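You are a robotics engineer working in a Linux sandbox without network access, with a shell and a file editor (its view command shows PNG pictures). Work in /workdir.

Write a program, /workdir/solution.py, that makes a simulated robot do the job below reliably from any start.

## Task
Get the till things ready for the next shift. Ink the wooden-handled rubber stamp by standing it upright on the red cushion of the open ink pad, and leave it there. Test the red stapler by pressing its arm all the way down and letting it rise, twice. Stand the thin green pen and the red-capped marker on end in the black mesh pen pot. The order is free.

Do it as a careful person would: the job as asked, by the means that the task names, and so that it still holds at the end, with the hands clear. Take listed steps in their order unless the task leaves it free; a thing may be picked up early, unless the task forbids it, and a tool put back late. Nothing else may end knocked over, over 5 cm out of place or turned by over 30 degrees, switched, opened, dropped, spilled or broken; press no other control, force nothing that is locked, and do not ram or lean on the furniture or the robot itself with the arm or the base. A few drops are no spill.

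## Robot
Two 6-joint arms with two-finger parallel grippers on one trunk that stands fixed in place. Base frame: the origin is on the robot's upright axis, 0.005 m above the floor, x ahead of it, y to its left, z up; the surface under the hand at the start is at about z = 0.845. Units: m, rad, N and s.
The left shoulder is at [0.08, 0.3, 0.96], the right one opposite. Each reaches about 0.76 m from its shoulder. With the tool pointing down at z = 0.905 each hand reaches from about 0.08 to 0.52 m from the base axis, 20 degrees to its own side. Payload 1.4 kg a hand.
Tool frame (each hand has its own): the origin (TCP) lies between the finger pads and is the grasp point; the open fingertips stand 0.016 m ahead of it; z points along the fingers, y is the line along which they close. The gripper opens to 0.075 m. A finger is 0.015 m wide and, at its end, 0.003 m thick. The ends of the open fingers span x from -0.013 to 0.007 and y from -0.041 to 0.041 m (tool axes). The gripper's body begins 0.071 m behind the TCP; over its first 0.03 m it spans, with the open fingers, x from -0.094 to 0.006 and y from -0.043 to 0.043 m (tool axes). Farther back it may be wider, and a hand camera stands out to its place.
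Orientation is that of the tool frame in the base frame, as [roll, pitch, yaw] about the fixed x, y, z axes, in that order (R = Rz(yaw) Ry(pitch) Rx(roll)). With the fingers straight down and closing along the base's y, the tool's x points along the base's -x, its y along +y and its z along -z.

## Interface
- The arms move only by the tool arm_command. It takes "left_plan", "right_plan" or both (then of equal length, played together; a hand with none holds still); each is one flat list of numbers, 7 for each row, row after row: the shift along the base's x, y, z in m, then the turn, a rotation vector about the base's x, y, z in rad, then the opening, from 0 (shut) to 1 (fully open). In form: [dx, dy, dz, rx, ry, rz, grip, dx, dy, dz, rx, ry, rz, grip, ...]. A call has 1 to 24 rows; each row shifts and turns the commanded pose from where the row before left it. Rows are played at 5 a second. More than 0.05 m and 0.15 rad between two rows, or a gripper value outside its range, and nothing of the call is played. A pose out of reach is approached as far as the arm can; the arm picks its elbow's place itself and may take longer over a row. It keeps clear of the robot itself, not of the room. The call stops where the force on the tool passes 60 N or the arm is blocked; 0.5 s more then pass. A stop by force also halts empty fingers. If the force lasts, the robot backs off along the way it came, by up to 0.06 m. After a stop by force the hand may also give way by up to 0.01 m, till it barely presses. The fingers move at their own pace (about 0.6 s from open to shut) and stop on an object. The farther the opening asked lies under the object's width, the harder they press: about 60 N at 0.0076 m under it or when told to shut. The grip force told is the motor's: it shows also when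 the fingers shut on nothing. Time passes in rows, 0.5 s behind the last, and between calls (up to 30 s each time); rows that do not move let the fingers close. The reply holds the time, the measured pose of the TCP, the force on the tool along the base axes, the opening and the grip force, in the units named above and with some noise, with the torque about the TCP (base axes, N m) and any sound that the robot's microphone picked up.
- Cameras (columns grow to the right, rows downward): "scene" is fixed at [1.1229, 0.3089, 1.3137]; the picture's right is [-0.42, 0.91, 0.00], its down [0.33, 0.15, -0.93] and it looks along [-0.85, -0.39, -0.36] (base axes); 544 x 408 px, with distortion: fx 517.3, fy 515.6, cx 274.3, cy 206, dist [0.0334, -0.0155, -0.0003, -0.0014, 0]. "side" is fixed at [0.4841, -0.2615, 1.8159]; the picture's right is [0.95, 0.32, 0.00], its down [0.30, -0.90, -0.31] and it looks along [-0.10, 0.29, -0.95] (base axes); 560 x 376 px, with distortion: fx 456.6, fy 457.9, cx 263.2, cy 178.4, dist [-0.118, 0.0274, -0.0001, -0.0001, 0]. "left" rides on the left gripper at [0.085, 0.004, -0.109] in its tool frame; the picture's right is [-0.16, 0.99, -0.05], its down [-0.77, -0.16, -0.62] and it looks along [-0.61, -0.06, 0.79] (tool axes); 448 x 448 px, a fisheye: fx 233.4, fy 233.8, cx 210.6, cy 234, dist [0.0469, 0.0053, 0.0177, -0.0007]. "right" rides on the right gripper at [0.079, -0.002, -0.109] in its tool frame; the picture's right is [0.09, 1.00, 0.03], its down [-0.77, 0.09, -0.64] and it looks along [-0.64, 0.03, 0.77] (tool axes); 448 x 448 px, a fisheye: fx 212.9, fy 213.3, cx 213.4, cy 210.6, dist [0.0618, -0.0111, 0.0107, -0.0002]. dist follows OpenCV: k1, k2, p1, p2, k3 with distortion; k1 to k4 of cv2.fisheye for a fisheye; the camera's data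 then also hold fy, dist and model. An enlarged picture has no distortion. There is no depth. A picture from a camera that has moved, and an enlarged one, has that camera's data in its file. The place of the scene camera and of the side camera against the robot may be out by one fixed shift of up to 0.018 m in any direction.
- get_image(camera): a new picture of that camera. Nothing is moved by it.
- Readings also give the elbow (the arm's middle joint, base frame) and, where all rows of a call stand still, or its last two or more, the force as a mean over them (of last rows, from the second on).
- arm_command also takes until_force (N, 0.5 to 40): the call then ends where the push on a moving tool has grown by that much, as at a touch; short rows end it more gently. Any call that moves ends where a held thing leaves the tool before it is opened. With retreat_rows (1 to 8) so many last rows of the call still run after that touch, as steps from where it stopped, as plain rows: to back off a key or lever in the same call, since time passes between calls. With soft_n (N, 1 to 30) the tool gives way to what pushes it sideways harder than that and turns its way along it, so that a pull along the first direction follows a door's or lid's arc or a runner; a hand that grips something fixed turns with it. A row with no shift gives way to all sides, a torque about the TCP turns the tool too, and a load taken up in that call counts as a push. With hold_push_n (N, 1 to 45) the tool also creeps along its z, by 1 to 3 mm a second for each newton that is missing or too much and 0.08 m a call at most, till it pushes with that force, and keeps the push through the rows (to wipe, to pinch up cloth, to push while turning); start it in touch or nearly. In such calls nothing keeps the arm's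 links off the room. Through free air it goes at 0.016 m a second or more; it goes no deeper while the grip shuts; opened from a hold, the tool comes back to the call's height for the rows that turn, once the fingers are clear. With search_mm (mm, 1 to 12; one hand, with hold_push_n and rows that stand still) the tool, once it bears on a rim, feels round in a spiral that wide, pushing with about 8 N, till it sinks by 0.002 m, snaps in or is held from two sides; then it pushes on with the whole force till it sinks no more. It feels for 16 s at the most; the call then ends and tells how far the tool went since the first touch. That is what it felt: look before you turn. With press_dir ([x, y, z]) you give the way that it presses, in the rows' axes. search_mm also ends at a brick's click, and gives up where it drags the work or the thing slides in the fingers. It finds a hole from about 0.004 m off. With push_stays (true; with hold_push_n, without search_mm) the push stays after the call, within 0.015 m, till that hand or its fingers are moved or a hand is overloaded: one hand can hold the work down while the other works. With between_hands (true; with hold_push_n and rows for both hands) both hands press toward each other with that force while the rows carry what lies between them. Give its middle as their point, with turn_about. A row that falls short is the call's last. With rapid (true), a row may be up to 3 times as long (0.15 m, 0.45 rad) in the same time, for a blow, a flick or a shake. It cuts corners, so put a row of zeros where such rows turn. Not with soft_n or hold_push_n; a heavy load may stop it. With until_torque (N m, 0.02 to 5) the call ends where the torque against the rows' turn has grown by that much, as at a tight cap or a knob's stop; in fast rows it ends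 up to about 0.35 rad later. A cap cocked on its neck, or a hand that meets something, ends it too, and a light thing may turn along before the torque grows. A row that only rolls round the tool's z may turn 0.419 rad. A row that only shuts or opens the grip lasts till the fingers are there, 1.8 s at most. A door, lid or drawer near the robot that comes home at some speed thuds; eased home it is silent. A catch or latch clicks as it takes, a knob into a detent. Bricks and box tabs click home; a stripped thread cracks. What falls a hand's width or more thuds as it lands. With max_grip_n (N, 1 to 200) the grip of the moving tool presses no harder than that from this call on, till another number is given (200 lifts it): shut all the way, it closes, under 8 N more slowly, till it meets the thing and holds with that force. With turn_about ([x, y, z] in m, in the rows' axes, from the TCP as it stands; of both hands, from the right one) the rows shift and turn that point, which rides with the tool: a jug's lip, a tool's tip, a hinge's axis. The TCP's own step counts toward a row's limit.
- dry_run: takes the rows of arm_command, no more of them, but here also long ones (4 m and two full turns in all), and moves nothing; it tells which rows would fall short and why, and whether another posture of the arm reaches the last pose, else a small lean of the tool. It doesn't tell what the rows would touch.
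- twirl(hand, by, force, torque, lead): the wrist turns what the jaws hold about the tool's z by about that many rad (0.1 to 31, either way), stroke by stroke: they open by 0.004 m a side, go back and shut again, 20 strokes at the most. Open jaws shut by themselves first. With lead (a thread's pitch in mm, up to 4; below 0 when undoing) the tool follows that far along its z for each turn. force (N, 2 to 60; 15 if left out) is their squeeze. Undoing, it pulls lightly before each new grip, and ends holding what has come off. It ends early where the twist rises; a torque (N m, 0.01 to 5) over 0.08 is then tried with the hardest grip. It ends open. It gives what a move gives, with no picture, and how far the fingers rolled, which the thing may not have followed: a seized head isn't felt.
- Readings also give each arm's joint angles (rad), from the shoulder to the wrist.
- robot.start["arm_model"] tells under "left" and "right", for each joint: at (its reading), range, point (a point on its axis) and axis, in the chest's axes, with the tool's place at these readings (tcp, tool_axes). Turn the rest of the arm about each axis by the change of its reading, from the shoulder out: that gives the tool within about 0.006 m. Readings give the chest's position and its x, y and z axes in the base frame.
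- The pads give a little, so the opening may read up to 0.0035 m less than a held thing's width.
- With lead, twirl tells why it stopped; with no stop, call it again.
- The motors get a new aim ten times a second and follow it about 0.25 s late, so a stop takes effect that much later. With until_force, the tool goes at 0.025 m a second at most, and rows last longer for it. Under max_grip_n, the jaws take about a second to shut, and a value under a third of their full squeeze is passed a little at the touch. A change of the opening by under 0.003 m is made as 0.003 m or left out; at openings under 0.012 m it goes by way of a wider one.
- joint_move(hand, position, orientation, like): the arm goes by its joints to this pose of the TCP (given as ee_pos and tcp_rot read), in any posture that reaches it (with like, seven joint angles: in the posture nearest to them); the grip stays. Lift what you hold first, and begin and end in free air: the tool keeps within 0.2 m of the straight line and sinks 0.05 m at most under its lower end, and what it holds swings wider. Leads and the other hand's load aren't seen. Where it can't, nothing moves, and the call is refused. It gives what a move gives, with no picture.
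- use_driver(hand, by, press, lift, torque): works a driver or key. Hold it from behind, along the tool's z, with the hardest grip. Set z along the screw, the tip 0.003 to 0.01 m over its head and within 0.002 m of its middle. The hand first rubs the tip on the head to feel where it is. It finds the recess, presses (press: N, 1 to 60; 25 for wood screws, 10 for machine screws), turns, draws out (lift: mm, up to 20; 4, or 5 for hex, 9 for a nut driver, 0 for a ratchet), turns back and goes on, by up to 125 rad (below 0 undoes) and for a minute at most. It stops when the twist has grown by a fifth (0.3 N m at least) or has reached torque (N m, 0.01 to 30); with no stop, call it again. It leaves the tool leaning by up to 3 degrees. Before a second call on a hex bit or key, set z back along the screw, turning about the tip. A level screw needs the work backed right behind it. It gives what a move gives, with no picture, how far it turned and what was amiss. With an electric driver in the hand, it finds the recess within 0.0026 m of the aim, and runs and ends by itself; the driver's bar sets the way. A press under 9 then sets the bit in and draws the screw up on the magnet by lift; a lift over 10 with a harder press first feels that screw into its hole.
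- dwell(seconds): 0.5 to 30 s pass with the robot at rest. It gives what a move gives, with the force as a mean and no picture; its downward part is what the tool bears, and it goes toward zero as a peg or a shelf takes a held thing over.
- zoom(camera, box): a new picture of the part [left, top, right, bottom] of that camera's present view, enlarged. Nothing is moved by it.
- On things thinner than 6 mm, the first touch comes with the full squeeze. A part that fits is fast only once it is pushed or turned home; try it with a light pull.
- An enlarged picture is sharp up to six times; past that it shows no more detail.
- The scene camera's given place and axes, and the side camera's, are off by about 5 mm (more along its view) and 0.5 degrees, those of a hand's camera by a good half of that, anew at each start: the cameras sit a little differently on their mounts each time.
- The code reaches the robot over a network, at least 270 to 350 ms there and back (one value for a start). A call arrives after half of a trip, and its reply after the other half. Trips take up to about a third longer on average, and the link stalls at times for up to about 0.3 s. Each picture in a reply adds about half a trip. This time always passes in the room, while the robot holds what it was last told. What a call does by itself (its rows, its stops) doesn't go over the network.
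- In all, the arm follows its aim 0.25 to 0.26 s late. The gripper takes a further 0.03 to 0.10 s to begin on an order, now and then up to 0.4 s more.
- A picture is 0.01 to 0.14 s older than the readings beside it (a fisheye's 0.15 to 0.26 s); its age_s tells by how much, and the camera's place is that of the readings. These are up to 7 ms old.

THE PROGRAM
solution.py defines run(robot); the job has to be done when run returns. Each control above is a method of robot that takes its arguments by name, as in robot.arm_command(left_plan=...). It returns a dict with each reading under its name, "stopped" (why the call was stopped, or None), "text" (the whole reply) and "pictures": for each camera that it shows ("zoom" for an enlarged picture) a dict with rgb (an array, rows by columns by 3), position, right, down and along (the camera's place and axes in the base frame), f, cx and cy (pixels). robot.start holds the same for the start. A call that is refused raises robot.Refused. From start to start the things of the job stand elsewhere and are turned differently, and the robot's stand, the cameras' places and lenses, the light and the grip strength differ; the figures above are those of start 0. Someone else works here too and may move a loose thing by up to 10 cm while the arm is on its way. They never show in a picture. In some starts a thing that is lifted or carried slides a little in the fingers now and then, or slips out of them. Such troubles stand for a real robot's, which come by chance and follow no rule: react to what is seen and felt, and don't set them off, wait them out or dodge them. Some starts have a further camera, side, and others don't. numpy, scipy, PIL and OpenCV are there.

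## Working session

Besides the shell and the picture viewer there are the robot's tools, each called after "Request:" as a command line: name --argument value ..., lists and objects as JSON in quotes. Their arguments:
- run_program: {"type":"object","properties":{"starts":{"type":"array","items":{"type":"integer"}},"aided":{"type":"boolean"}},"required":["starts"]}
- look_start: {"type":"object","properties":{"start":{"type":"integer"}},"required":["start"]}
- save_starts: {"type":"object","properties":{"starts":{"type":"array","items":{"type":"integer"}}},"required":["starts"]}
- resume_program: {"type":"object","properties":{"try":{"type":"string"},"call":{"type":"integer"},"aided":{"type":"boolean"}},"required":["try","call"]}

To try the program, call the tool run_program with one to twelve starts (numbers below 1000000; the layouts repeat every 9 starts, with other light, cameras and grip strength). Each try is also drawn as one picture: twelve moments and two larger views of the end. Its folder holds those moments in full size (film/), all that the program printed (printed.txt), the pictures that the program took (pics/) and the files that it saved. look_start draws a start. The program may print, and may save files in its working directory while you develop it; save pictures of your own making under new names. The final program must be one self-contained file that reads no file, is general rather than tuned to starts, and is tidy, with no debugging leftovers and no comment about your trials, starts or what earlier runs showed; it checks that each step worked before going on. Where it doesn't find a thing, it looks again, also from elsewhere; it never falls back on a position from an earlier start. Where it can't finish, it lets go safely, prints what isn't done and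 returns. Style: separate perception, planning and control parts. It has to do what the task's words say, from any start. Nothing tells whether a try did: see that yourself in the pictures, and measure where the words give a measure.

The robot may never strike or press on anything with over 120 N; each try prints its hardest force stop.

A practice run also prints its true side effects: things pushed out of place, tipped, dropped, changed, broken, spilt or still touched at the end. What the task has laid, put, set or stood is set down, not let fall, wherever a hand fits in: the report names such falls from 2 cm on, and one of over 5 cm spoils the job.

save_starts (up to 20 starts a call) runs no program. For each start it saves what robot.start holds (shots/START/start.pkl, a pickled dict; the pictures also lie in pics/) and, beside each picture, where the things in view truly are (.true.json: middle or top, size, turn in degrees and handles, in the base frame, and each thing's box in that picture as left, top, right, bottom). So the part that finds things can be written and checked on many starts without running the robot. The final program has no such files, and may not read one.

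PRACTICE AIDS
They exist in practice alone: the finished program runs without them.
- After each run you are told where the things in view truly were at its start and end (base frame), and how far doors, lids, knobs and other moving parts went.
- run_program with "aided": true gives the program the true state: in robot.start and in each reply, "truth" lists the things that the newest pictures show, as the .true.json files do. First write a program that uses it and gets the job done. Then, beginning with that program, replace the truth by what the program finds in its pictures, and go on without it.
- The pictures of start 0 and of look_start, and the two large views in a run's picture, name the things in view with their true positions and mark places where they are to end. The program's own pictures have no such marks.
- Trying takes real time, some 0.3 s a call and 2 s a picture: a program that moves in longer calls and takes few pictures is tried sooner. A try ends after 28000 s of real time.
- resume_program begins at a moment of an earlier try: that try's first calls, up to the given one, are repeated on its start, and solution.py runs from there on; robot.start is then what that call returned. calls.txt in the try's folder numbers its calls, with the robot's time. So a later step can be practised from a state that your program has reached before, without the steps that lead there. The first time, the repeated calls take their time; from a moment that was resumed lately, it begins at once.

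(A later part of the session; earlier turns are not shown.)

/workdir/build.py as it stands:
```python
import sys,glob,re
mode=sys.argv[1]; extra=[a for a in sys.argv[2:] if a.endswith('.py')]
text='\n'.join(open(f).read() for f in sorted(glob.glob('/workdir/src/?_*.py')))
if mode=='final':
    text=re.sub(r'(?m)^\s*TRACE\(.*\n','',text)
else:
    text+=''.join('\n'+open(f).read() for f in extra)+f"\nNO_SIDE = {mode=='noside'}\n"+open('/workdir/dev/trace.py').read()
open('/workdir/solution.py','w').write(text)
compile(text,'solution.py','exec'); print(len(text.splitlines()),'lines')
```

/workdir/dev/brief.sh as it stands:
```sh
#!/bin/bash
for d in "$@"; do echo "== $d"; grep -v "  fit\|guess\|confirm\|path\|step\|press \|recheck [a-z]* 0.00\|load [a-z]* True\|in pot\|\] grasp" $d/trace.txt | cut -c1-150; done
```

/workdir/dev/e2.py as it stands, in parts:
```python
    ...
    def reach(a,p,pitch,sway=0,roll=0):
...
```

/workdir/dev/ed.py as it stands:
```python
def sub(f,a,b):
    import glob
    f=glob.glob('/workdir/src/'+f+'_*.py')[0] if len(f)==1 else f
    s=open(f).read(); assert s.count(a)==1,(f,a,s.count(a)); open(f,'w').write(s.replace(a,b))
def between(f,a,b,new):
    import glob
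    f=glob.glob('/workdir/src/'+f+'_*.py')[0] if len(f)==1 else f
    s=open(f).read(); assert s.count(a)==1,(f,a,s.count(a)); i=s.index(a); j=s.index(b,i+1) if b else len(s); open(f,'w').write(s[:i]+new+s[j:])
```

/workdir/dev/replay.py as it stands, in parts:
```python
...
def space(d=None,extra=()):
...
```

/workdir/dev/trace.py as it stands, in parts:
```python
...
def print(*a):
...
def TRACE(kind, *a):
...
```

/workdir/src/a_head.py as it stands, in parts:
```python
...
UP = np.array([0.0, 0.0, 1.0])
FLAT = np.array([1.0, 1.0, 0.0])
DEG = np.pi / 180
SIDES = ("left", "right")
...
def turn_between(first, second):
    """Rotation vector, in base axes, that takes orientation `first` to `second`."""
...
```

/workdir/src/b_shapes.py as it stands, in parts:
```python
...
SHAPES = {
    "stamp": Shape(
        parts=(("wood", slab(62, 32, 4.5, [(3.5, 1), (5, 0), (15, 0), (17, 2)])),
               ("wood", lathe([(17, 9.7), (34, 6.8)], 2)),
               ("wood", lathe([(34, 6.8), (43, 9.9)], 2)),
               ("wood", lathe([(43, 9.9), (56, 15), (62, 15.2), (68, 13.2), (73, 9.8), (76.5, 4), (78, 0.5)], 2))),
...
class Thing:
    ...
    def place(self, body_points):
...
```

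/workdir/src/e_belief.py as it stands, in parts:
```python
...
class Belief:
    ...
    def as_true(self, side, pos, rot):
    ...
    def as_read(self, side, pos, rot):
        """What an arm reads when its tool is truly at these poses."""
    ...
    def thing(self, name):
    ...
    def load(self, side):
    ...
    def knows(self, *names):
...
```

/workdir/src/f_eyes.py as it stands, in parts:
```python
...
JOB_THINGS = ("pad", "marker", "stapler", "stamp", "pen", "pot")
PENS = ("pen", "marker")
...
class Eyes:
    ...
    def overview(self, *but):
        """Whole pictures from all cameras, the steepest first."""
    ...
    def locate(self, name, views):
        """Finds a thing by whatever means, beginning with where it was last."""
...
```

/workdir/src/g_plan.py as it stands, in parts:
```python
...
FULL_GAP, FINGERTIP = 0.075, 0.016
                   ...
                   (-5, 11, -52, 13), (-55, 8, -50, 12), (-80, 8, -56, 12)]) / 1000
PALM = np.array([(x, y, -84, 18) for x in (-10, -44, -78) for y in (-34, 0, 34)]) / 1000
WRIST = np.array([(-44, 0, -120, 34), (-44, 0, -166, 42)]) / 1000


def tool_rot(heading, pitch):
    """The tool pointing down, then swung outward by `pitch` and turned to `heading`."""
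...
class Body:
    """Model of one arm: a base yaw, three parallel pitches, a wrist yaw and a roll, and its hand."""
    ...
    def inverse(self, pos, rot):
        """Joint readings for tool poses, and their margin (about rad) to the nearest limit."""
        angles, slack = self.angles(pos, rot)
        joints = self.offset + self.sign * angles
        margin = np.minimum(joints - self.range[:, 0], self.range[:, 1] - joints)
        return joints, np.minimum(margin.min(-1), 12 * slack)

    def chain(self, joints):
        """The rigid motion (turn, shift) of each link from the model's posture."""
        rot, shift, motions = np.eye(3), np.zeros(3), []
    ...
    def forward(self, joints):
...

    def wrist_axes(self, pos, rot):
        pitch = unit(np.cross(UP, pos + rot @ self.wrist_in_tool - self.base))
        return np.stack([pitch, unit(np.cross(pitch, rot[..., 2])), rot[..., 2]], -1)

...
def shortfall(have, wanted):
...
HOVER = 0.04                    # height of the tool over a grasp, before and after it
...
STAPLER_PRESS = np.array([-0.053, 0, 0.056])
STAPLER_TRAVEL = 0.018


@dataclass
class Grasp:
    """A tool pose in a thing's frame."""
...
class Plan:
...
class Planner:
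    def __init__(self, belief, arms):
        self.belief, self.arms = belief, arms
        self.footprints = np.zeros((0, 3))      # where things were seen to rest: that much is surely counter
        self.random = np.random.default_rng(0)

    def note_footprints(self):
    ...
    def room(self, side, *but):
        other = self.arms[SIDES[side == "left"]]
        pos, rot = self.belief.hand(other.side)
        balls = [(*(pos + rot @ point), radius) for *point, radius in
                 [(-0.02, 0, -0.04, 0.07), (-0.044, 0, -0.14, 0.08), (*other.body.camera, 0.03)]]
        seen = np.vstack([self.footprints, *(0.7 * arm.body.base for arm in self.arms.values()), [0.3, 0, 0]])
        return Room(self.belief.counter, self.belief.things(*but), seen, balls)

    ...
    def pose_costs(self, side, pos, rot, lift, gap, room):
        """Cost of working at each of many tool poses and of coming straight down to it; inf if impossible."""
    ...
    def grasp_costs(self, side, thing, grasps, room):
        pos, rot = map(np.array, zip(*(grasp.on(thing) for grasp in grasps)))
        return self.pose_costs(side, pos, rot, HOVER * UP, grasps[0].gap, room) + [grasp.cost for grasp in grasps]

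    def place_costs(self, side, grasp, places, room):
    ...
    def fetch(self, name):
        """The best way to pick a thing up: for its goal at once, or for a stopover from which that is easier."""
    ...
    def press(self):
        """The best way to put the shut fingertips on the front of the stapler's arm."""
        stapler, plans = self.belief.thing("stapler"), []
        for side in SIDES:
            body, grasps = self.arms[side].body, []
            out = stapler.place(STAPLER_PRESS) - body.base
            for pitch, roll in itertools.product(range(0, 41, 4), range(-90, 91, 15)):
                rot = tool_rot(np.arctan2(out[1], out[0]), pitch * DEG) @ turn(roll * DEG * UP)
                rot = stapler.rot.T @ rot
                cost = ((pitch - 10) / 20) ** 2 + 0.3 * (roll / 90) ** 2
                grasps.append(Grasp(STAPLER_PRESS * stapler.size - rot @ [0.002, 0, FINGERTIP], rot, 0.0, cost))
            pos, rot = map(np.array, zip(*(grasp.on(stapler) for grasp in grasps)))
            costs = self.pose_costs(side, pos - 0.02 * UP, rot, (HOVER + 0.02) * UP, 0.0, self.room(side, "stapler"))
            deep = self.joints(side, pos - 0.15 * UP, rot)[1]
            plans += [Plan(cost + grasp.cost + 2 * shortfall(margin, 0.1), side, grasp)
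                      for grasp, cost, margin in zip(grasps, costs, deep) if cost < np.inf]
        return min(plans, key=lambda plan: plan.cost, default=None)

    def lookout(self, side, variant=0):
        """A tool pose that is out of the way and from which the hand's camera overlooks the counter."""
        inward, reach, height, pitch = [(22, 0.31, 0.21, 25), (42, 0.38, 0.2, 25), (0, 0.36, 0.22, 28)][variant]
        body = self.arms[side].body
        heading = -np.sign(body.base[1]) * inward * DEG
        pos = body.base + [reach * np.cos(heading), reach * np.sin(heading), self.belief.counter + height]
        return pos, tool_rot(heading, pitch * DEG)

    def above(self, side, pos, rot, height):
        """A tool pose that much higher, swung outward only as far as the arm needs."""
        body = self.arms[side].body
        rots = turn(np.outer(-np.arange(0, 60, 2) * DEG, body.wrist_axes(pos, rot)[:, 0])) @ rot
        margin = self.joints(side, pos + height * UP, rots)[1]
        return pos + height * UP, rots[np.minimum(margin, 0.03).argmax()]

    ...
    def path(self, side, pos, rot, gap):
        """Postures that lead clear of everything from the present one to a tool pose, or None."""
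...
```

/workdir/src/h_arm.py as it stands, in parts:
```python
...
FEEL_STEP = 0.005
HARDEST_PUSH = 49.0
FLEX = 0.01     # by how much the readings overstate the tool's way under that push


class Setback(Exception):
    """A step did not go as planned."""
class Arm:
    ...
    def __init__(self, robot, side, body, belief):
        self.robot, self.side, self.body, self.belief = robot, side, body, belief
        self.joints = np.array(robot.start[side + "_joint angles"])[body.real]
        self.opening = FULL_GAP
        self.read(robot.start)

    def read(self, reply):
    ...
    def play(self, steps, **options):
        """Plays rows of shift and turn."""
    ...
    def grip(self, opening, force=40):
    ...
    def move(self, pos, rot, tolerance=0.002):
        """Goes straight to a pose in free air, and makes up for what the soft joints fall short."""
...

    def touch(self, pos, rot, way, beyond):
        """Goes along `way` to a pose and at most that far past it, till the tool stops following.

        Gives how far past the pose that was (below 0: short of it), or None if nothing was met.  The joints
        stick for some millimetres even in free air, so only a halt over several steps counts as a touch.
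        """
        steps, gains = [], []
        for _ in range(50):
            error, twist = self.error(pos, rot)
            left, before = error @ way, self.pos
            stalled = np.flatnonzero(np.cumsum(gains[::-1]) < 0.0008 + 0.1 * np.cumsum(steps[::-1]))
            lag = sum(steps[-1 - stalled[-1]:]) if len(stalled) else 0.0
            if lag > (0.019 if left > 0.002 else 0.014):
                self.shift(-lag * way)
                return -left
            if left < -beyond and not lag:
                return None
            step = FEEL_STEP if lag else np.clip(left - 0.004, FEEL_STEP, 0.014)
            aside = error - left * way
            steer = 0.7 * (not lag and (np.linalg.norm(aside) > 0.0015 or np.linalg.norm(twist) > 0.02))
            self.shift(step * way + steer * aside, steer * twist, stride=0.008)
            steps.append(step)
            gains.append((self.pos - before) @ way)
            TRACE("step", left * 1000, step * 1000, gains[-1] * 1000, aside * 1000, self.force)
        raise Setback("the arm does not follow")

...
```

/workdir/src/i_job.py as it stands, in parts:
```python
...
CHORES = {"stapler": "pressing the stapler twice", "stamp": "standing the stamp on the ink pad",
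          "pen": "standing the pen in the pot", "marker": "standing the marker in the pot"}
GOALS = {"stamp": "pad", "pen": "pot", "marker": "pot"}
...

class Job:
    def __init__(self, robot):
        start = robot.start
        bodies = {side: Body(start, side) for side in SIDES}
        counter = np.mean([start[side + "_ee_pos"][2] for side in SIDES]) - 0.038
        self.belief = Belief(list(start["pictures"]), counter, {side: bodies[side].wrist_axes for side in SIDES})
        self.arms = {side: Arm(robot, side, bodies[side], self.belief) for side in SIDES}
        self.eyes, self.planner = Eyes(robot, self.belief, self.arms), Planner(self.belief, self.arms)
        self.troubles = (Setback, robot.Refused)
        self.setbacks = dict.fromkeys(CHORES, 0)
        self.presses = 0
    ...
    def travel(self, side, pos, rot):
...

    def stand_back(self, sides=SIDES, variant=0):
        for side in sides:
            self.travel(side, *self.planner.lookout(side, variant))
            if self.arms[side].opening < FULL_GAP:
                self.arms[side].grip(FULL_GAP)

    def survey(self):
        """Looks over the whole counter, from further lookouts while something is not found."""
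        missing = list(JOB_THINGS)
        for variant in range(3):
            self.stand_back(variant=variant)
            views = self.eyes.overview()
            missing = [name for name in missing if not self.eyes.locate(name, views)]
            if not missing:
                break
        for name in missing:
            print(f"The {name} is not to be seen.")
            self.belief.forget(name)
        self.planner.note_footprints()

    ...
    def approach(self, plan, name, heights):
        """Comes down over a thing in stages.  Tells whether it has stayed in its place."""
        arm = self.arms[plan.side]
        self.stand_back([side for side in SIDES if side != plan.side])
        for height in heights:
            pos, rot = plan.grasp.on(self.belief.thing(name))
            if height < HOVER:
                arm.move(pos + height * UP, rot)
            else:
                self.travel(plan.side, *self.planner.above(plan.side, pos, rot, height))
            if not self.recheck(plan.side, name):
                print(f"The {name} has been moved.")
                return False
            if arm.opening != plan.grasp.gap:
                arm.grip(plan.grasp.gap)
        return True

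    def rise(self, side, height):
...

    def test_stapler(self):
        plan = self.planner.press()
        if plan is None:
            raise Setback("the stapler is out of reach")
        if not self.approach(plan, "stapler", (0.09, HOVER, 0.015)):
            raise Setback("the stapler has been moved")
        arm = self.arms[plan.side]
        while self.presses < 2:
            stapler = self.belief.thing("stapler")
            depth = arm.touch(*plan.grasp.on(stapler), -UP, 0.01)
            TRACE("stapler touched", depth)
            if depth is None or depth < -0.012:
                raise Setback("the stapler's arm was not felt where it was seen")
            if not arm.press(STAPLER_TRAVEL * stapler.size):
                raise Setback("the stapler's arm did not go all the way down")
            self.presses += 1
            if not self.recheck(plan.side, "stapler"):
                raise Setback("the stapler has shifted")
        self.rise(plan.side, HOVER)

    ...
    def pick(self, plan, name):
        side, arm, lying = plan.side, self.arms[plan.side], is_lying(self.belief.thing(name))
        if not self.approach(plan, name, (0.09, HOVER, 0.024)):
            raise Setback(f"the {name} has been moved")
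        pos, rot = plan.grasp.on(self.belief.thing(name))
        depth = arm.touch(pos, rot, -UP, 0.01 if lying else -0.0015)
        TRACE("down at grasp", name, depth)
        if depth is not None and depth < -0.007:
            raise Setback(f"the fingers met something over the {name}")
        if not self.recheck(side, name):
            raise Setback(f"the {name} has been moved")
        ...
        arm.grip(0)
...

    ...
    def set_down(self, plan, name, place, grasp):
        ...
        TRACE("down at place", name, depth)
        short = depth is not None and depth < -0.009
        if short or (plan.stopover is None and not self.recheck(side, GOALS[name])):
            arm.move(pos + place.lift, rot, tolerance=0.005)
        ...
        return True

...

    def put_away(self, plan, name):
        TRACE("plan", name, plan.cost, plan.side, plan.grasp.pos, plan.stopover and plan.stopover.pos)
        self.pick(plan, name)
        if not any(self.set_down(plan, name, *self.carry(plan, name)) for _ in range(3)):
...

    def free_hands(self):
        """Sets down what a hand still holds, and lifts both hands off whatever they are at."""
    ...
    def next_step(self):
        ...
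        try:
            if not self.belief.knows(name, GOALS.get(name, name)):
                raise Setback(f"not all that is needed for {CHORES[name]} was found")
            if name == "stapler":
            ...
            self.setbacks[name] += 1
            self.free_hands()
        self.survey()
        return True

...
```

```bash
cd /workdir && cat > dev/selfcol.py <<'E'
import sys; sys.path.insert(0,'/workdir/dev')
from replay import *
g=space(); globals().update({k:v for k,v in g.items() if k not in('print','__name__')})
for d in sys.argv[1:]:
    L=pickle.load(open(d+'/log.pkl','rb'))
    B={s:Body(L[0][2],s) for s in SIDES}
    def pts(r,s):
        b=B[s]; q=np.array(r[s+'_joint angles'])[b.real]
        P=[rot@p+sh for (rot,sh),p in zip(b.chain(q),b.point)]; pos,rot=b.forward(q); P=P[1:5]+[pos]
        return np.vstack([np.linspace(a,c,10) for a,c in zip(P,P[1:])])
    lo=1;n=0
    for i,(nm,kw,r) in enumerate(L):
        if nm!='arm_command': continue
        a,b=pts(r,'left'),pts(r,'right'); D=np.linalg.norm(a[:,None]-b,axis=2); k=np.unravel_index(D.argmin(),D.shape)
        if 'other arm' in r['text'] or 'short' in r['text']:
            n+=1
            if n<4: print(d,i,round(D.min(),3),k,r['left_ee_pos'],r['right_ee_pos'],[l for l in r['text'].split('\n') if 'other arm' in l or 'short' in l][0][:300])
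        else: lo=min(lo,D.min())
    print(d,'closest without remark',round(lo,3),'remarks',n)
E
python dev/selfcol.py runs/010_* runs/011_*
```

```text
runs/010_start1 closest without remark 0.235 remarks 0
runs/010_start2 closest without remark 0.271 remarks 0
runs/010_start3 closest without remark 0.246 remarks 0
runs/010_start4 closest without remark 0.195 remarks 0
runs/011_start10 closest without remark 0.195 remarks 0
runs/011_start11 closest without remark 0.269 remarks 0
runs/011_start12 closest without remark 0.233 remarks 0
runs/011_start5 193 0.11 (np.int64(29), np.int64(33)) [0.4267, -0.0275, 1.0357] [0.3538, -0.1878, 1.0638] left hand out of reach, approached as far as the arm can: row 19 (row 19: the arm would meet the other arm; short by 0.016 m and 0.105 rad)
runs/011_start5 194 0.11 (np.int64(29), np.int64(33)) [0.4266, -0.0274, 1.0359] [0.3538, -0.1878, 1.0638] left hand out of reach, approached as far as the arm can: row 1 (row 1: the arm would meet the other arm; short by 0.019 m and 0.105 rad)
runs/011_start5 202 0.12 (np.int64(29), np.int64(33)) [0.4221, -0.0173, 1.0271] [0.3537, -0.188, 1.0638] left hand out of reach, approached as far as the arm can: row 17 (row 17: the arm would meet the other arm; short by 0.004 m and 0.017 rad)
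runs/011_start5 closest without remark 0.22 remarks 12
runs/011_start6 closest without remark 0.129 remarks 0
runs/011_start7 407 0.134 (np.int64(29), np.int64(29)) [0.3266, 0.0691, 1.0651] [0.3465, -0.1041, 1.0625] right hand out of reach, approached as far as the arm can: row 6 (row 6: the arm would meet the other arm; short by 0.011 m and 0.017 rad)
runs/011_start7 closest without remark 0.226 remarks 1
runs/011_start8 closest without remark 0.18 remarks 0
runs/011_start9 closest without remark 0.2 remarks 0
```

View /workdir/runs/011_start6/film.png

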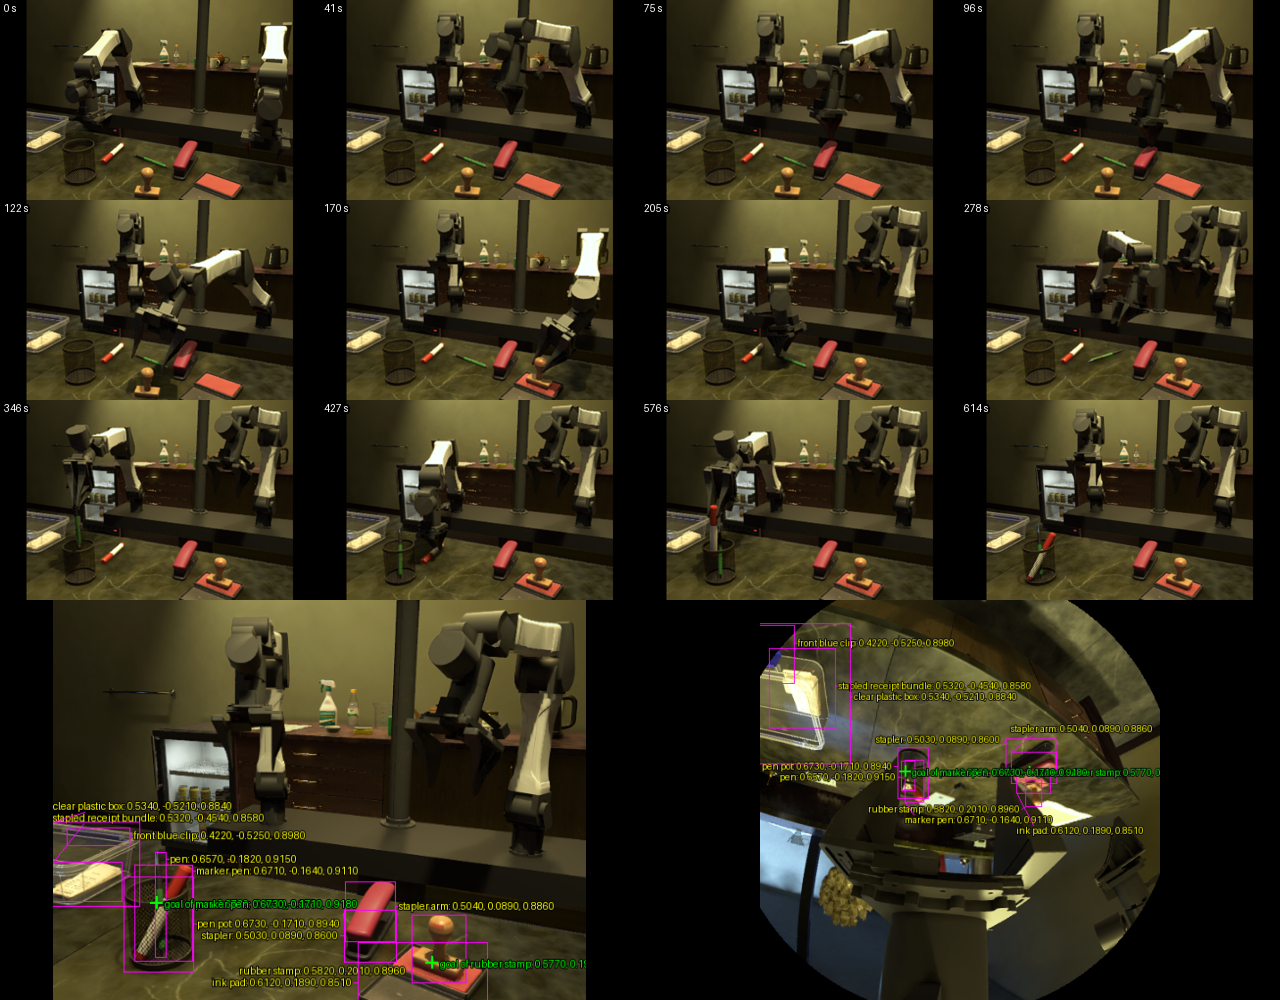

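```bash
cd /workdir && bash dev/brief.sh runs/011_start6 | head -70
```

```text
== runs/011_start6
[27 t56] stapler touched -0.0003
[48 t82] stapler touched -0.0002
[70 t107] plan stamp 1.4121 left [-0.001  0.003  0.056] None
[92 t137] down at grasp stamp None
[96 t142] gripped stamp 0.0294
[120 t170] down at place stamp 0.0004
[134 t184] plan pen 1.8923 right [ 0.037 -0.     0.011] [ 0.488 -0.046  0.853]
[157 t218] down at grasp pen 0.0022
[161 t223] gripped pen 0.0088
[180 t249] down at place pen 0.0055
[190 t260] plan pen 0.2821 right [0.049 0.    0.01 ] None
[211 t295] down at grasp pen 0.0017
[215 t299] gripped pen 0.0086
[249 t344] down at place pen -0.0094
[270 t370] down at place pen -0.0038
[284 t382] plan marker 3.8929 right [-0.035 -0.     0.007] [ 0.506 -0.146  0.856]
[306 t422] down at grasp marker 0.0031
[310 t427] gripped marker 0.0166
[329 t454] down at place marker 0.0029
[340 t465] plan marker 2.4584 right [ 0.047 -0.     0.006] None
[364 t512] down at grasp marker 0.0032
[368 t517] gripped marker 0.0204
[394 t555] down at place marker -0.009
[423 t590] down at place marker -0.002
[439] !! All done.
[439] !! cpu 121 calls 439 robot time 601.6
```

```bash
cd /workdir && grep -n "step" runs/011_start6/trace.txt | awk -F'[][]' '{split($2,a," "); if ((a[1]>228&&a[1]<271)||(a[1]>378&&a[1]<424)) print}' | cut -c1-130
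```

```text
666:[236 t328] step 118.3614 14.0 14.5 [-1.229 -0.525  0.   ] [7.3 1.5 2. ]
667:[237 t329] step 103.7965 14.0 13.3 [-0.793  0.083  0.   ] [6.9 1.3 1.7]
668:[238 t330] step 90.4397 14.0 12.7 [-0.661  0.628  0.   ] [8.  2.2 1.1]
669:[239 t332] step 77.6873 14.0 9.8 [-0.132  1.739  0.   ] [-3.  -1.2 -1. ]
670:[240 t333] step 67.8468 14.0 10.6 [0.191 1.257 0.   ] [1.3 0.4 1.1]
671:[241 t334] step 57.213 14.0 6.3 [1.51  1.522 0.   ] [ 1.4 -0.7  2.1]
672:[242 t336] step 50.8872 14.0 15.1 [2.324 1.324 0.   ] [ 3.  -0.8  1. ]
673:[243 t337] step 35.7679 14.0 13.4 [1.135 0.175 0.   ] [ 0.  -0.7  2.5]
674:[244 t338] step 22.3359 14.0 11.2 [-0.447  0.426  0.   ] [ 0.  -0.5  1.9]
675:[245 t339] step 11.1061 7.1061 0.8 [-1.831  0.46   0.   ] [ 0.4 -0.3  3.3]
676:[246 t340] step 10.2905 5.0 0.7 [-2.622  0.182  0.   ] [-0.7 -0.8  3.2]
677:[247 t341] step 9.579 5.0 0.3 [-3.415  0.072  0.   ] [-0.2  0.3  4.7]
678:[248 t342] step 9.2639 5.0 -0.1 [-4.807 -0.01   0.   ] [ 0.4 -0.8  4.3]
689:[256 t353] step 117.335 14.0 9.0 [ 0.081 -1.114  0.   ] [10.7  1.6  2.7]
690:[257 t354] step 108.6034 14.0 14.4 [ 0.296 -1.23   0.   ] [6.6 0.6 2.2]
691:[258 t356] step 94.456 14.0 11.9 [ 0.409 -0.463  0.   ] [11.   2.2  1.4]
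692:[259 t357] step 82.8084 14.0 12.5 [1.223 0.204 0.   ] [ 0.3  0.  -0.1]
693:[260 t358] step 70.5073 14.0 3.5 [ 1.934 -0.685  0.   ] [-0.7  0.5  0.6]
694:[261 t359] step 67.1195 14.0 14.5 [ 1.24  -0.467  0.   ] [-1.2  0.3  0.4]
695:[262 t361] step 52.6898 14.0 11.2 [ 0.644 -0.892  0.   ] [0.3 0.6 2.3]
696:[263 t362] step 41.6402 14.0 15.5 [ 1.052 -0.933  0.   ] [3.4 0.5 2. ]
697:[264 t363] step 26.3051 14.0 11.9 [-0.039 -0.158  0.   ] [-0.7 -0.4  1.7]
698:[265 t365] step 14.5356 10.5356 9.7 [0.569 0.98  0.   ] [-0.2  0.2  3.9]
699:[266 t366] step 4.9348 5.0 0.1 [-0.326  0.285  0.   ] [2.5 0.7 2.3]
700:[267 t367] step 4.899 5.0 0.4 [-1.322  0.553  0.   ] [-0.2 -0.3  3. ]
701:[268 t368] step 4.5517 5.0 0.7 [-2.32   0.108  0.   ] [-0.5 -0.7  4. ]
702:[269 t369] step 3.9099 5.0 0.2 [-4.316 -0.13   0.   ] [0.4 0.2 3.6]
990:[383 t541] step 117.7442 14.0 33.8892 [-1.041  1.232 -0.017] [-7.5 -1.8 -4.4]
991:[384 t542] step 83.8326 14.0 11.4523 [-3.683 -3.414  0.616] [-0.5  0.3 -0.9]
992:[385 t544] step 72.3489 14.0 11.9486 [-1.742 -0.633  0.206] [10.9  2.9  2.3]
993:[386 t545] step 60.3825 14.0 14.646 [ 0.931  1.116 -0.178] [3.5 0.2 1. ]
994:[387 t546] step 45.7251 14.0 11.9667 [ 2.006  1.797 -0.33 ] [7.2 1.1 0.4]
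995:[388 t548] step 33.748 14.0 13.3732 [ 0.118  1.286 -0.122] [6.4 1.9 1.1]
996:[389 t549] step 20.3674 14.0 10.4345 [-0.075  1.292 -0.106] [ 5.6  1.7 -0.1]
997:[390 t550] step 9.9262 5.9262 0.2764 [-0.41   1.234 -0.071] [4.7 1.8 0.9]
998:[391 t551] step 9.6465 5.0 0.121 [-1.952  1.381  0.05 ] [5.5 1.  1.7]
999:[392 t552] step 9.5224 5.0 0.2288 [-2.78   1.339  0.125] [6.6 2.1 1.8]
1000:[393 t553] step 9.2901 5.0 0.2461 [-3.619  1.392  0.193] [3.9 1.4 2.3]
1025:[410 t574] step 120.1102 14.0 17.0317 [ 1.038  0.297 -0.036] [6.  2.4 2.1]
1026:[411 t575] step 103.4322 14.0 12.964 [-0.303 -0.204  0.025] [8.2 2.8 1.5]
1027:[412 t576] step 90.9968 14.0 14.9717 [ 0.836 -0.873  0.107] [3.1 1.1 0.1]
1028:[413 t578] step 76.3756 14.0 14.3745 [-0.405 -0.925  0.114] [6.8 2.7 1.1]
1029:[414 t579] step 62.3964 14.0 12.5269 [ 0.349 -0.07   0.009] [7.1 2.1 1. ]
1030:[415 t580] step 50.1658 14.0 12.5008 [ 0.215  0.434 -0.053] [8.4 1.1 1.5]
1031:[416 t582] step 37.9348 14.0 11.6981 [ 0.084  1.52  -0.187] [5.1 0.7 0.5]
1032:[417 t583] step 26.486 14.0 9.2759 [ 1.055  0.988 -0.121] [9.9 1.8 1.4]
1033:[418 t584] step 17.4559 13.4559 7.4441 [ 1.327  2.049 -0.252] [-1.5  0.4  0.4]
1034:[419 t585] step 10.1683 6.1683 7.4459 [ 1.908  1.263 -0.155] [-5.  -1.   0.7]
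1035:[420 t586] step 2.7677 5.0 0.7418 [ 1.703 -0.409  0.05 ] [-4.8 -0.1  0.9]
1036:[421 t587] step 2.0541 5.0 0.3709 [ 0.6    0.722 -0.089] [-2.9  0.4  2.1]
1037:[422 t588] step 1.7462 5.0 -0.2107 [-1.607  1.326 -0.163] [-0.4  0.1  3.2]
```

```bash
cd /workdir && cat > dev/p.py <<'E'
from ed import *
# ---- arm model: wind-up
sub('g','''WRIST = np.array([(-44, 0, -120, 34), (-44, 0, -166, 42)]) / 1000
''','''WRIST = np.array([(-44, 0, -120, 34), (-44, 0, -166, 42), (-44, 0, -205, 42)]) / 1000
JOINT_STIFFNESS = np.array([80, 80, 80, 10, 10, 10])    # N m per rad
''')
sub('g','for y in (-34, 0, 34)]) / 1000','for y in (-48, -16, 16, 48)]) / 1000')
sub('g','''    def wrist_axes(self, pos, rot):
''','''    def aim(self, pos, rot, force):
        """The joint aims at which the soft joints, held at a tool pose, push with just that force."""
        joints = self.inverse(pos, rot)[0]
        torques = [(link @ axis) @ np.cross(pos - link @ point - shift, force)
                   for (link, shift), point, axis in zip(self.chain(joints), self.point, self.axis)]
        return joints + torques / JOINT_STIFFNESS

    def wrist_axes(self, pos, rot):
''')
sub('g','''        joints = self.offset + self.sign * angles
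        margin = np.minimum(joints - self.range[:, 0], self.range[:, 1] - joints)
        return joints, np.minimum(margin.min(-1), 12 * slack)
''','''        joints = self.offset + self.sign * angles
        return joints, np.minimum(self.margin(joints), 12 * slack)

    def margin(self, joints):
        return np.minimum(joints - self.range[:, 0], self.range[:, 1] - joints).min(-1)
''')
sub('g','''            deep = self.joints(side, pos - 0.15 * UP, rot)[1]
            plans += [Plan(cost + grasp.cost + 2 * shortfall(margin, 0.1), side, grasp)
                      for grasp, cost, margin in zip(grasps, costs, deep) if cost < np.inf]
''','''            for k in np.flatnonzero(costs < np.inf):
                deepest = self.belief.as_read(side, pos[k] - 0.03 * UP, rot[k])
                margin = body.margin(body.aim(*deepest, -HARDEST_PUSH * UP))
                cost = costs[k] + grasps[k].cost + 2 * shortfall(margin, 0.1) + self.grudge(side, "stapler", grasps[k])
                plans.append(Plan(cost, side, grasps[k]))
''')
sub('g','''STAPLER_TRAVEL = 0.018
''','''STAPLER_TRAVEL = 0.018
HARDEST_PUSH = 52.0
# Where an idle hand waits and where it looks from: degrees inward of straight ahead, and reach.
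PARKED, NEAR_LOOKOUT, FAR_LOOKOUT = (-4, 0.3), (22, 0.31), (40, 0.38)
''')
sub('g','''        return self.pose_costs(side, pos, rot, HOVER * UP, grasps[0].gap, room) + [grasp.cost for grasp in grasps]
''','''        costs = [grasp.cost + self.grudge(side, thing.name, grasp) for grasp in grasps]
        return self.pose_costs(side, pos, rot, HOVER * UP, grasps[0].gap, room) + costs

    def grudge(self, side, name, grasp):
        """Extra cost of a grasp that is like some which have failed."""
        return sum(0.4 + np.exp(-np.sum((grasp.rot - plan.grasp.rot) ** 2) / 0.1)
                   for plan in self.failed[name] if plan.side == side)
''')
sub('g','''        self.random = np.random.default_rng(0)
''','''        self.failed = {name: [] for name in SHAPES}
        self.random = np.random.default_rng(0)
''')
sub('g','''        balls = [(*(pos + rot @ point), radius) for *point, radius in
                 [(-0.02, 0, -0.04, 0.07), (-0.044, 0, -0.14, 0.08), (*other.body.camera, 0.03)]]
''','''        hand = [(-0.02, 0, -0.04, 0.07), (-0.044, 0, -0.11, 0.1), (-0.044, 0, -0.2, 0.1), (*other.body.camera, 0.04)]
        balls = [(*(pos + rot @ point), radius) for *point, radius in hand]
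''')
between('g','    def lookout(self','    def above(','''    def station(self, side, inward, reach):
        """A tool pose high over the counter, from which the hand's camera overlooks it."""
        base = self.arms[side].body.base
        heading = -np.sign(base[1]) * inward * DEG
        pos = base + [reach * np.cos(heading), reach * np.sin(heading), self.belief.counter + 0.21]
        return pos, tool_rot(heading, 25 * DEG)

''')
# ---- control
sub('h','''HARDEST_PUSH = 49.0
FLEX = 0.01     # by how much the readings overstate the tool's way under that push
''','''FEEL_PUSH = 1.4     # N for each step that the tool does not follow
PRESS_STEP = 5.0    # N
''')
between('h','    def touch(self',None,'''    def push(self, pos, rot, force):
        """Winds the joints up so that the tool, stopped at a pose as read, pushes with that force and not askew."""
        aim = self.body.forward(self.body.aim(pos, rot, force))
        last, self.aims = self.aims[-1], self.aims + [aim]
        self.shift(aim[0] - last[0], turn_between(last[1], aim[1]))

    def ease_off(self):
        """Takes back all pushes, the last first."""
        aims, self.aims = self.aims[::-1], []
        self.play([np.append(b[0] - a[0], turn_between(a[1], b[1])) / 2 for a, b in zip(aims, aims[1:]) for _ in "12"])

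    def touch(self, pos, rot, way, beyond):
        """Goes along `way` to a pose and at most that far past it, till the tool stops following.

        Gives how far past the pose that was (below 0: short of it), or None if nothing was met.
        """
        for _ in range(40):
            error, twist = self.error(pos, rot)
            left, before = error @ way, self.pos
            if left < -beyond:
                return None
            step, aside = np.clip(left - 0.004, FEEL_STEP, 0.014), error - left * way
            steer = 0.7 * (np.linalg.norm(aside) > 0.0015 or np.linalg.norm(twist) > 0.02)
            self.shift(step * way + steer * aside, steer * twist, stride=0.008)
            lag = step - (self.pos - before) @ way
            TRACE("step", left * 1000, step * 1000, (step - lag) * 1000, aside * 1000, self.force)
            if lag > 0.9 * step - 0.0008 and self.is_blocked(way, 3 if left > 0.002 else 2):
                self.shift(-lag * way)
                return -left
        raise Setback("the arm does not follow")

    def is_blocked(self, way, pushes):
        """Tells a halt at something from a halt by the joints' friction, which a few newtons overcome."""
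        self.aims = [(self.pos, self.rot)]
        start = self.aims[0]
        for count in range(1, pushes + 1):
            self.push(*start, count * FEEL_PUSH * way)
            TRACE("step push", count, (self.pos - start[0]) * 1000, self.force)
            if (self.pos - start[0]) @ way > 0.001 + 0.0005 * count:
                lead = self.aims[-1][0] - start[0]
                self.shift(way * (lead @ way) - lead, turn_between(self.aims[-1][1], start[1]))
                return False
        self.ease_off()
        return True

    def press(self, travel):
        """Pushes down what the tool touches till it has given about `travel` and gives no more, then eases off.

        Tells whether it got there.
        """
        self.aims = [(self.pos, self.rot)]
        (start, rot), depths = self.aims[0], [0.0]

        def bottomed(count):
            return len(depths) > count and 0.8 * travel < depths[-1 - count] < 2.5 * travel \\
                and abs(depths[-1] - depths[-1 - count]) < 0.0003 * PRESS_STEP * count

        try:
            while not bottomed(2) and len(depths) < 16 and np.linalg.norm(self.force) < HARDEST_PUSH:
                self.push(start - depths[-1] * UP, rot, -len(depths) * PRESS_STEP * UP)
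                depths.append(start[2] - self.pos[2])
                TRACE("press", PRESS_STEP * (len(depths) - 1), (self.pos - start) * 1000, turn_between(rot, self.rot) / DEG, self.force)
                if np.linalg.norm((self.pos - start) * FLAT) > 0.02:
                    return False
            return bottomed(1)
        finally:
            self.ease_off()
            self.move(*self.belief.as_true(self.side, start + 0.014 * UP, rot), tolerance=0.004)
''')
sub('h','''        self.opening = FULL_GAP
''','''        self.opening = FULL_GAP
        self.aims = []      # the poses that were aimed at, one after the other, since a push began
''')
# ---- job
between('i','    def stand_back(','        for name in missing:','''    def stand_back(self, side, station=PARKED):
        self.travel(side, *self.planner.station(side, *station))
        if self.arms[side].opening < FULL_GAP:
            self.arms[side].grip(FULL_GAP)

    def survey(self):
        """Looks over the whole counter, from further lookouts while something is not found."""
        missing = list(JOB_THINGS)
        for stations in ((NEAR_LOOKOUT, NEAR_LOOKOUT), (FAR_LOOKOUT, PARKED), (PARKED, FAR_LOOKOUT)):
            for side, station in sorted(zip(SIDES, stations), key=lambda pair: self.arms[pair[0]].pos[2]):
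                self.stand_back(side, station)
            views = self.eyes.overview()
            missing = [name for name in missing if not self.eyes.locate(name, views)]
            for side in SIDES:
                self.stand_back(side)
            if not missing:
                break
''')
sub('i','''        self.stand_back([side for side in SIDES if side != plan.side])
''','')
sub('i','''        """Comes down over a thing in stages.  Tells whether it has stayed in its place."""
''','''        """Comes down over a thing in stages, with a look at each."""
''')
sub('i','''                print(f"The {name} has been moved.")
                return False
            if arm.opening != plan.grasp.gap:
                arm.grip(plan.grasp.gap)
        return True
''','''                raise Moved(f"the {name} is no longer where it was")
            if arm.opening != plan.grasp.gap:
                arm.grip(plan.grasp.gap)
''')
sub('i','''    def test_stapler(self):
        plan = self.planner.press()
        if plan is None:
            raise Setback("the stapler is out of reach")
        if not self.approach(plan, "stapler", (0.09, HOVER, 0.015)):
            raise Setback("the stapler has been moved")
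''','''    def test_stapler(self, plan):
        self.approach(plan, "stapler", (0.09, HOVER, 0.015))
''')
sub('i','''        if not self.approach(plan, name, (0.09, HOVER, 0.024)):
            raise Setback(f"the {name} has been moved")
''','''        self.approach(plan, name, (0.09, HOVER, 0.024))
''')
sub('i','''            raise Setback(f"the {name} has been moved")
''','''            raise Setback(f"the {name} has shifted")
''')
between('i','''        try:
            if not self.belief.knows(name, GOALS.get''','''            self.free_hands()
        self.survey()''','''        plan = None
        try:
            if not self.belief.knows(name, GOALS.get(name, name)):
                raise Setback(f"not all that is needed for {CHORES[name]} was found")
            plan = self.planner.press() if name == "stapler" else self.planner.fetch(name)
            if plan is None:
                raise Setback(f"no hand gets at the {name}")
            TRACE("plan", name, plan.cost, plan.side, plan.grasp.pos, plan.stopover and plan.stopover.pos)
            if name == "stapler":
                self.test_stapler(plan)
            else:
                self.put_away(plan, name)
            self.setbacks[name] += 0.5
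        except self.troubles as trouble:
            print(f"Setback in {CHORES[name]}: {trouble}")
            self.setbacks[name] += 1
            if plan and not isinstance(trouble, Moved):
                self.planner.failed[name].append(plan)
''')
sub('i','''    def put_away(self, plan, name):
        TRACE("plan", name, plan.cost, plan.side, plan.grasp.pos, plan.stopover and plan.stopover.pos)
''','''    def put_away(self, plan, name):
''')
sub('i','''

class Job:''','''

class Moved(Setback):
    """A thing is elsewhere than planned, through no fault of the plan."""


class Job:''')
sub('i','''        short = depth is not None and depth < -0.009
''','''        into_pot = name in PENS and plan.stopover is None
        short = depth is not None and depth < (-0.015 if into_pot else -0.009)
''')
E
cd dev && python p.py && cd .. && python build.py dev
```

```text
1814 lines
```

Request:
run_program --starts '[5,7]' --aided true

```text
start 5: the program ran to its end; ended at 516 s after 335 calls; force stops 0; side effects: none; picture: runs/012_start5/film.png
truly, at the start (base frame, m): rubber stamp middle [0.545, 0.019, 0.888], turned -92.0 degrees; ink pad top [0.512, 0.196, 0.863], turned -91.0 degrees; pen middle [0.421, -0.075, 0.854], turned -104.0 degrees; pen pot middle [0.577, -0.184, 0.9], turned -102.0 degrees; stapler arm middle [0.41, 0.113, 0.888], turned to -0.0 degrees (shut 0.0, open 9.0); marker pen middle [0.42, -0.181, 0.858], turned 1.0 degrees; front blue clip middle [0.385, -0.416, 0.904], turned to 160.0 degrees (shut 0.0, open 160.0); ink pad middle [0.548, 0.195, 0.857], turned -91.0 degrees; stapled receipt bundle middle [0.503, -0.474, 0.864], turned -150.0 degrees; stapler middle [0.409, 0.114, 0.864], turned -44.0 degrees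; clear plastic box middle [0.446, -0.51, 0.89], turned -147.0 degrees; voucher card middle [0.681, -0.148, 0.849], turned -54.0 degrees; back blue clip middle [0.507, -0.604, 0.904], turned to 160.0 degrees (shut 0.0, open 160.0); binder clip middle [0.731, 0.042, 0.858], turned -65.0 degrees; place mat middle [0.709, 0.582, 0.851], its own corners [[0.551, 0.807, 0.851], [0.566, 0.365, 0.852], [0.862, 0.363, 0.851], [0.847, 0.805, 0.853]], 100% lying open
truly, at the end (base frame, m): rubber stamp middle [0.519, 0.196, 0.902], turned -92.0 degrees; ink pad top [0.512, 0.196, 0.863], turned -91.0 degrees; pen middle [0.592, -0.173, 0.913], turned 160.0 degrees; pen pot middle [0.587, -0.169, 0.9], turned -85.0 degrees; stapler arm middle [0.41, 0.113, 0.888], turned to -0.0 degrees (shut 0.0, open 9.0); marker pen middle [0.583, -0.156, 0.918], turned -13.0 degrees; front blue clip middle [0.385, -0.416, 0.904], turned to 160.0 degrees (shut 0.0, open 160.0); clear plastic box middle [0.446, -0.51, 0.89], turned -147.0 degrees; stapled receipt bundle middle [0.503, -0.474, 0.864], turned -150.0 degrees; ink pad middle [0.548, 0.195, 0.857], turned -91.0 degrees; stapler middle [0.409, 0.114, 0.864], turned -44.0 degrees; back blue clip middle [0.507, -0.604, 0.904], turned to 160.0 degrees (shut 0.0, open 160.0); voucher card middle [0.681, -0.148, 0.849], turned -54.0 degrees
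truly, parts that move: stapler arm turns from 0 (shut) to 9 (open) degrees: -0 at the start, -0 to 9 on the way, -0 at the end; front blue clip turns from 0 (shut) to 160 (open) degrees: 160 at the start, 160 to 160 on the way, 160 at the end; back blue clip turns from 0 (shut) to 160 (open) degrees: 160 at the start, 160 to 160 on the way, 160 at the end; printer feed button slides from 0 (shut) to 3 (open) mm: -0 at the start, -0 to -0 on the way, -0 at the end
[102] Setback in standing the stamp on the ink pad: the stamp is out of sight
[335] All done.
[335] cpu 136 calls 335 robot time 515.9

start 7: the program ran to its end; ended at 512 s after 328 calls; force stops 0; side effects: none; picture: runs/012_start7/film.png
truly, at the start (base frame, m): rubber stamp middle [0.665, 0.028, 0.899], turned -105.0 degrees; ink pad top [0.569, 0.185, 0.874], turned -72.0 degrees; pen middle [0.519, -0.059, 0.865], turned -92.0 degrees; pen pot middle [0.665, -0.194, 0.908], turned -81.0 degrees; stapler arm middle [0.473, 0.056, 0.9], turned to -0.0 degrees (shut 0.0, open 9.0); marker pen middle [0.526, -0.182, 0.869], turned -5.0 degrees; ink pad middle [0.604, 0.196, 0.868], turned -72.0 degrees; front blue clip middle [0.524, -0.507, 0.915], turned to 160.0 degrees (shut 0.0, open 160.0); stapler middle [0.472, 0.055, 0.875], turned 62.0 degrees; stapled receipt bundle middle [0.652, -0.479, 0.875], turned -112.0 degrees; clear plastic box middle [0.629, -0.543, 0.901], turned -109.0 degrees; back blue clip middle [0.735, -0.579, 0.915], turned to 160.0 degrees (shut 0.0, open 160.0)
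truly, at the end (base frame, m): rubber stamp middle [0.573, 0.184, 0.913], turned -71.0 degrees; ink pad top [0.569, 0.185, 0.874], turned -72.0 degrees; pen middle [0.596, -0.045, 0.866], turned -93.0 degrees; pen pot middle [0.668, -0.194, 0.908], turned -81.0 degrees; stapler arm middle [0.473, 0.056, 0.9], turned to -0.0 degrees (shut 0.0, open 9.0); marker pen middle [0.674, -0.192, 0.93], turned -1.0 degrees; front blue clip middle [0.524, -0.507, 0.915], turned to 160.0 degrees (shut 0.0, open 160.0); ink pad middle [0.604, 0.196, 0.868], turned -72.0 degrees; stapler middle [0.472, 0.055, 0.875], turned 62.0 degrees; stapled receipt bundle middle [0.652, -0.479, 0.875], turned -112.0 degrees; clear plastic box middle [0.629, -0.543, 0.901], turned -109.0 degrees
truly, parts that move: stapler arm turns from 0 (shut) to 9 (open) degrees: -0 at the start, -0 to 9 on the way, -0 at the end; front blue clip turns from 0 (shut) to 160 (open) degrees: 160 at the start, 160 to 160 on the way, 160 at the end; back blue clip turns from 0 (shut) to 160 (open) degrees: 160 at the start, 160 to 160 on the way, 160 at the end; printer feed button slides from 0 (shut) to 3 (open) mm: -0 at the start, -0 to -0 on the way, -0 at the end; left bar cupboard door turns from 0 (shut) to 108 (open) degrees: 0 at the start, 0 to 0 on the way, 0 at the end
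[140] Setback in standing the pen in the pot: no hand gets at the pen
[148] Setback in standing the pen in the pot: no hand gets at the pen
[288] Setback in standing the pen in the pot: no hand gets at the pen
[298] Setback in standing the pen in the pot: no hand gets at the pen
[308] Setback in standing the pen in the pot: no hand gets at the pen
[318] Setback in standing the pen in the pot: no hand gets at the pen
[328] Not done: standing the pen in the pot.
[328] cpu 120 calls 328 robot time 512.2
```

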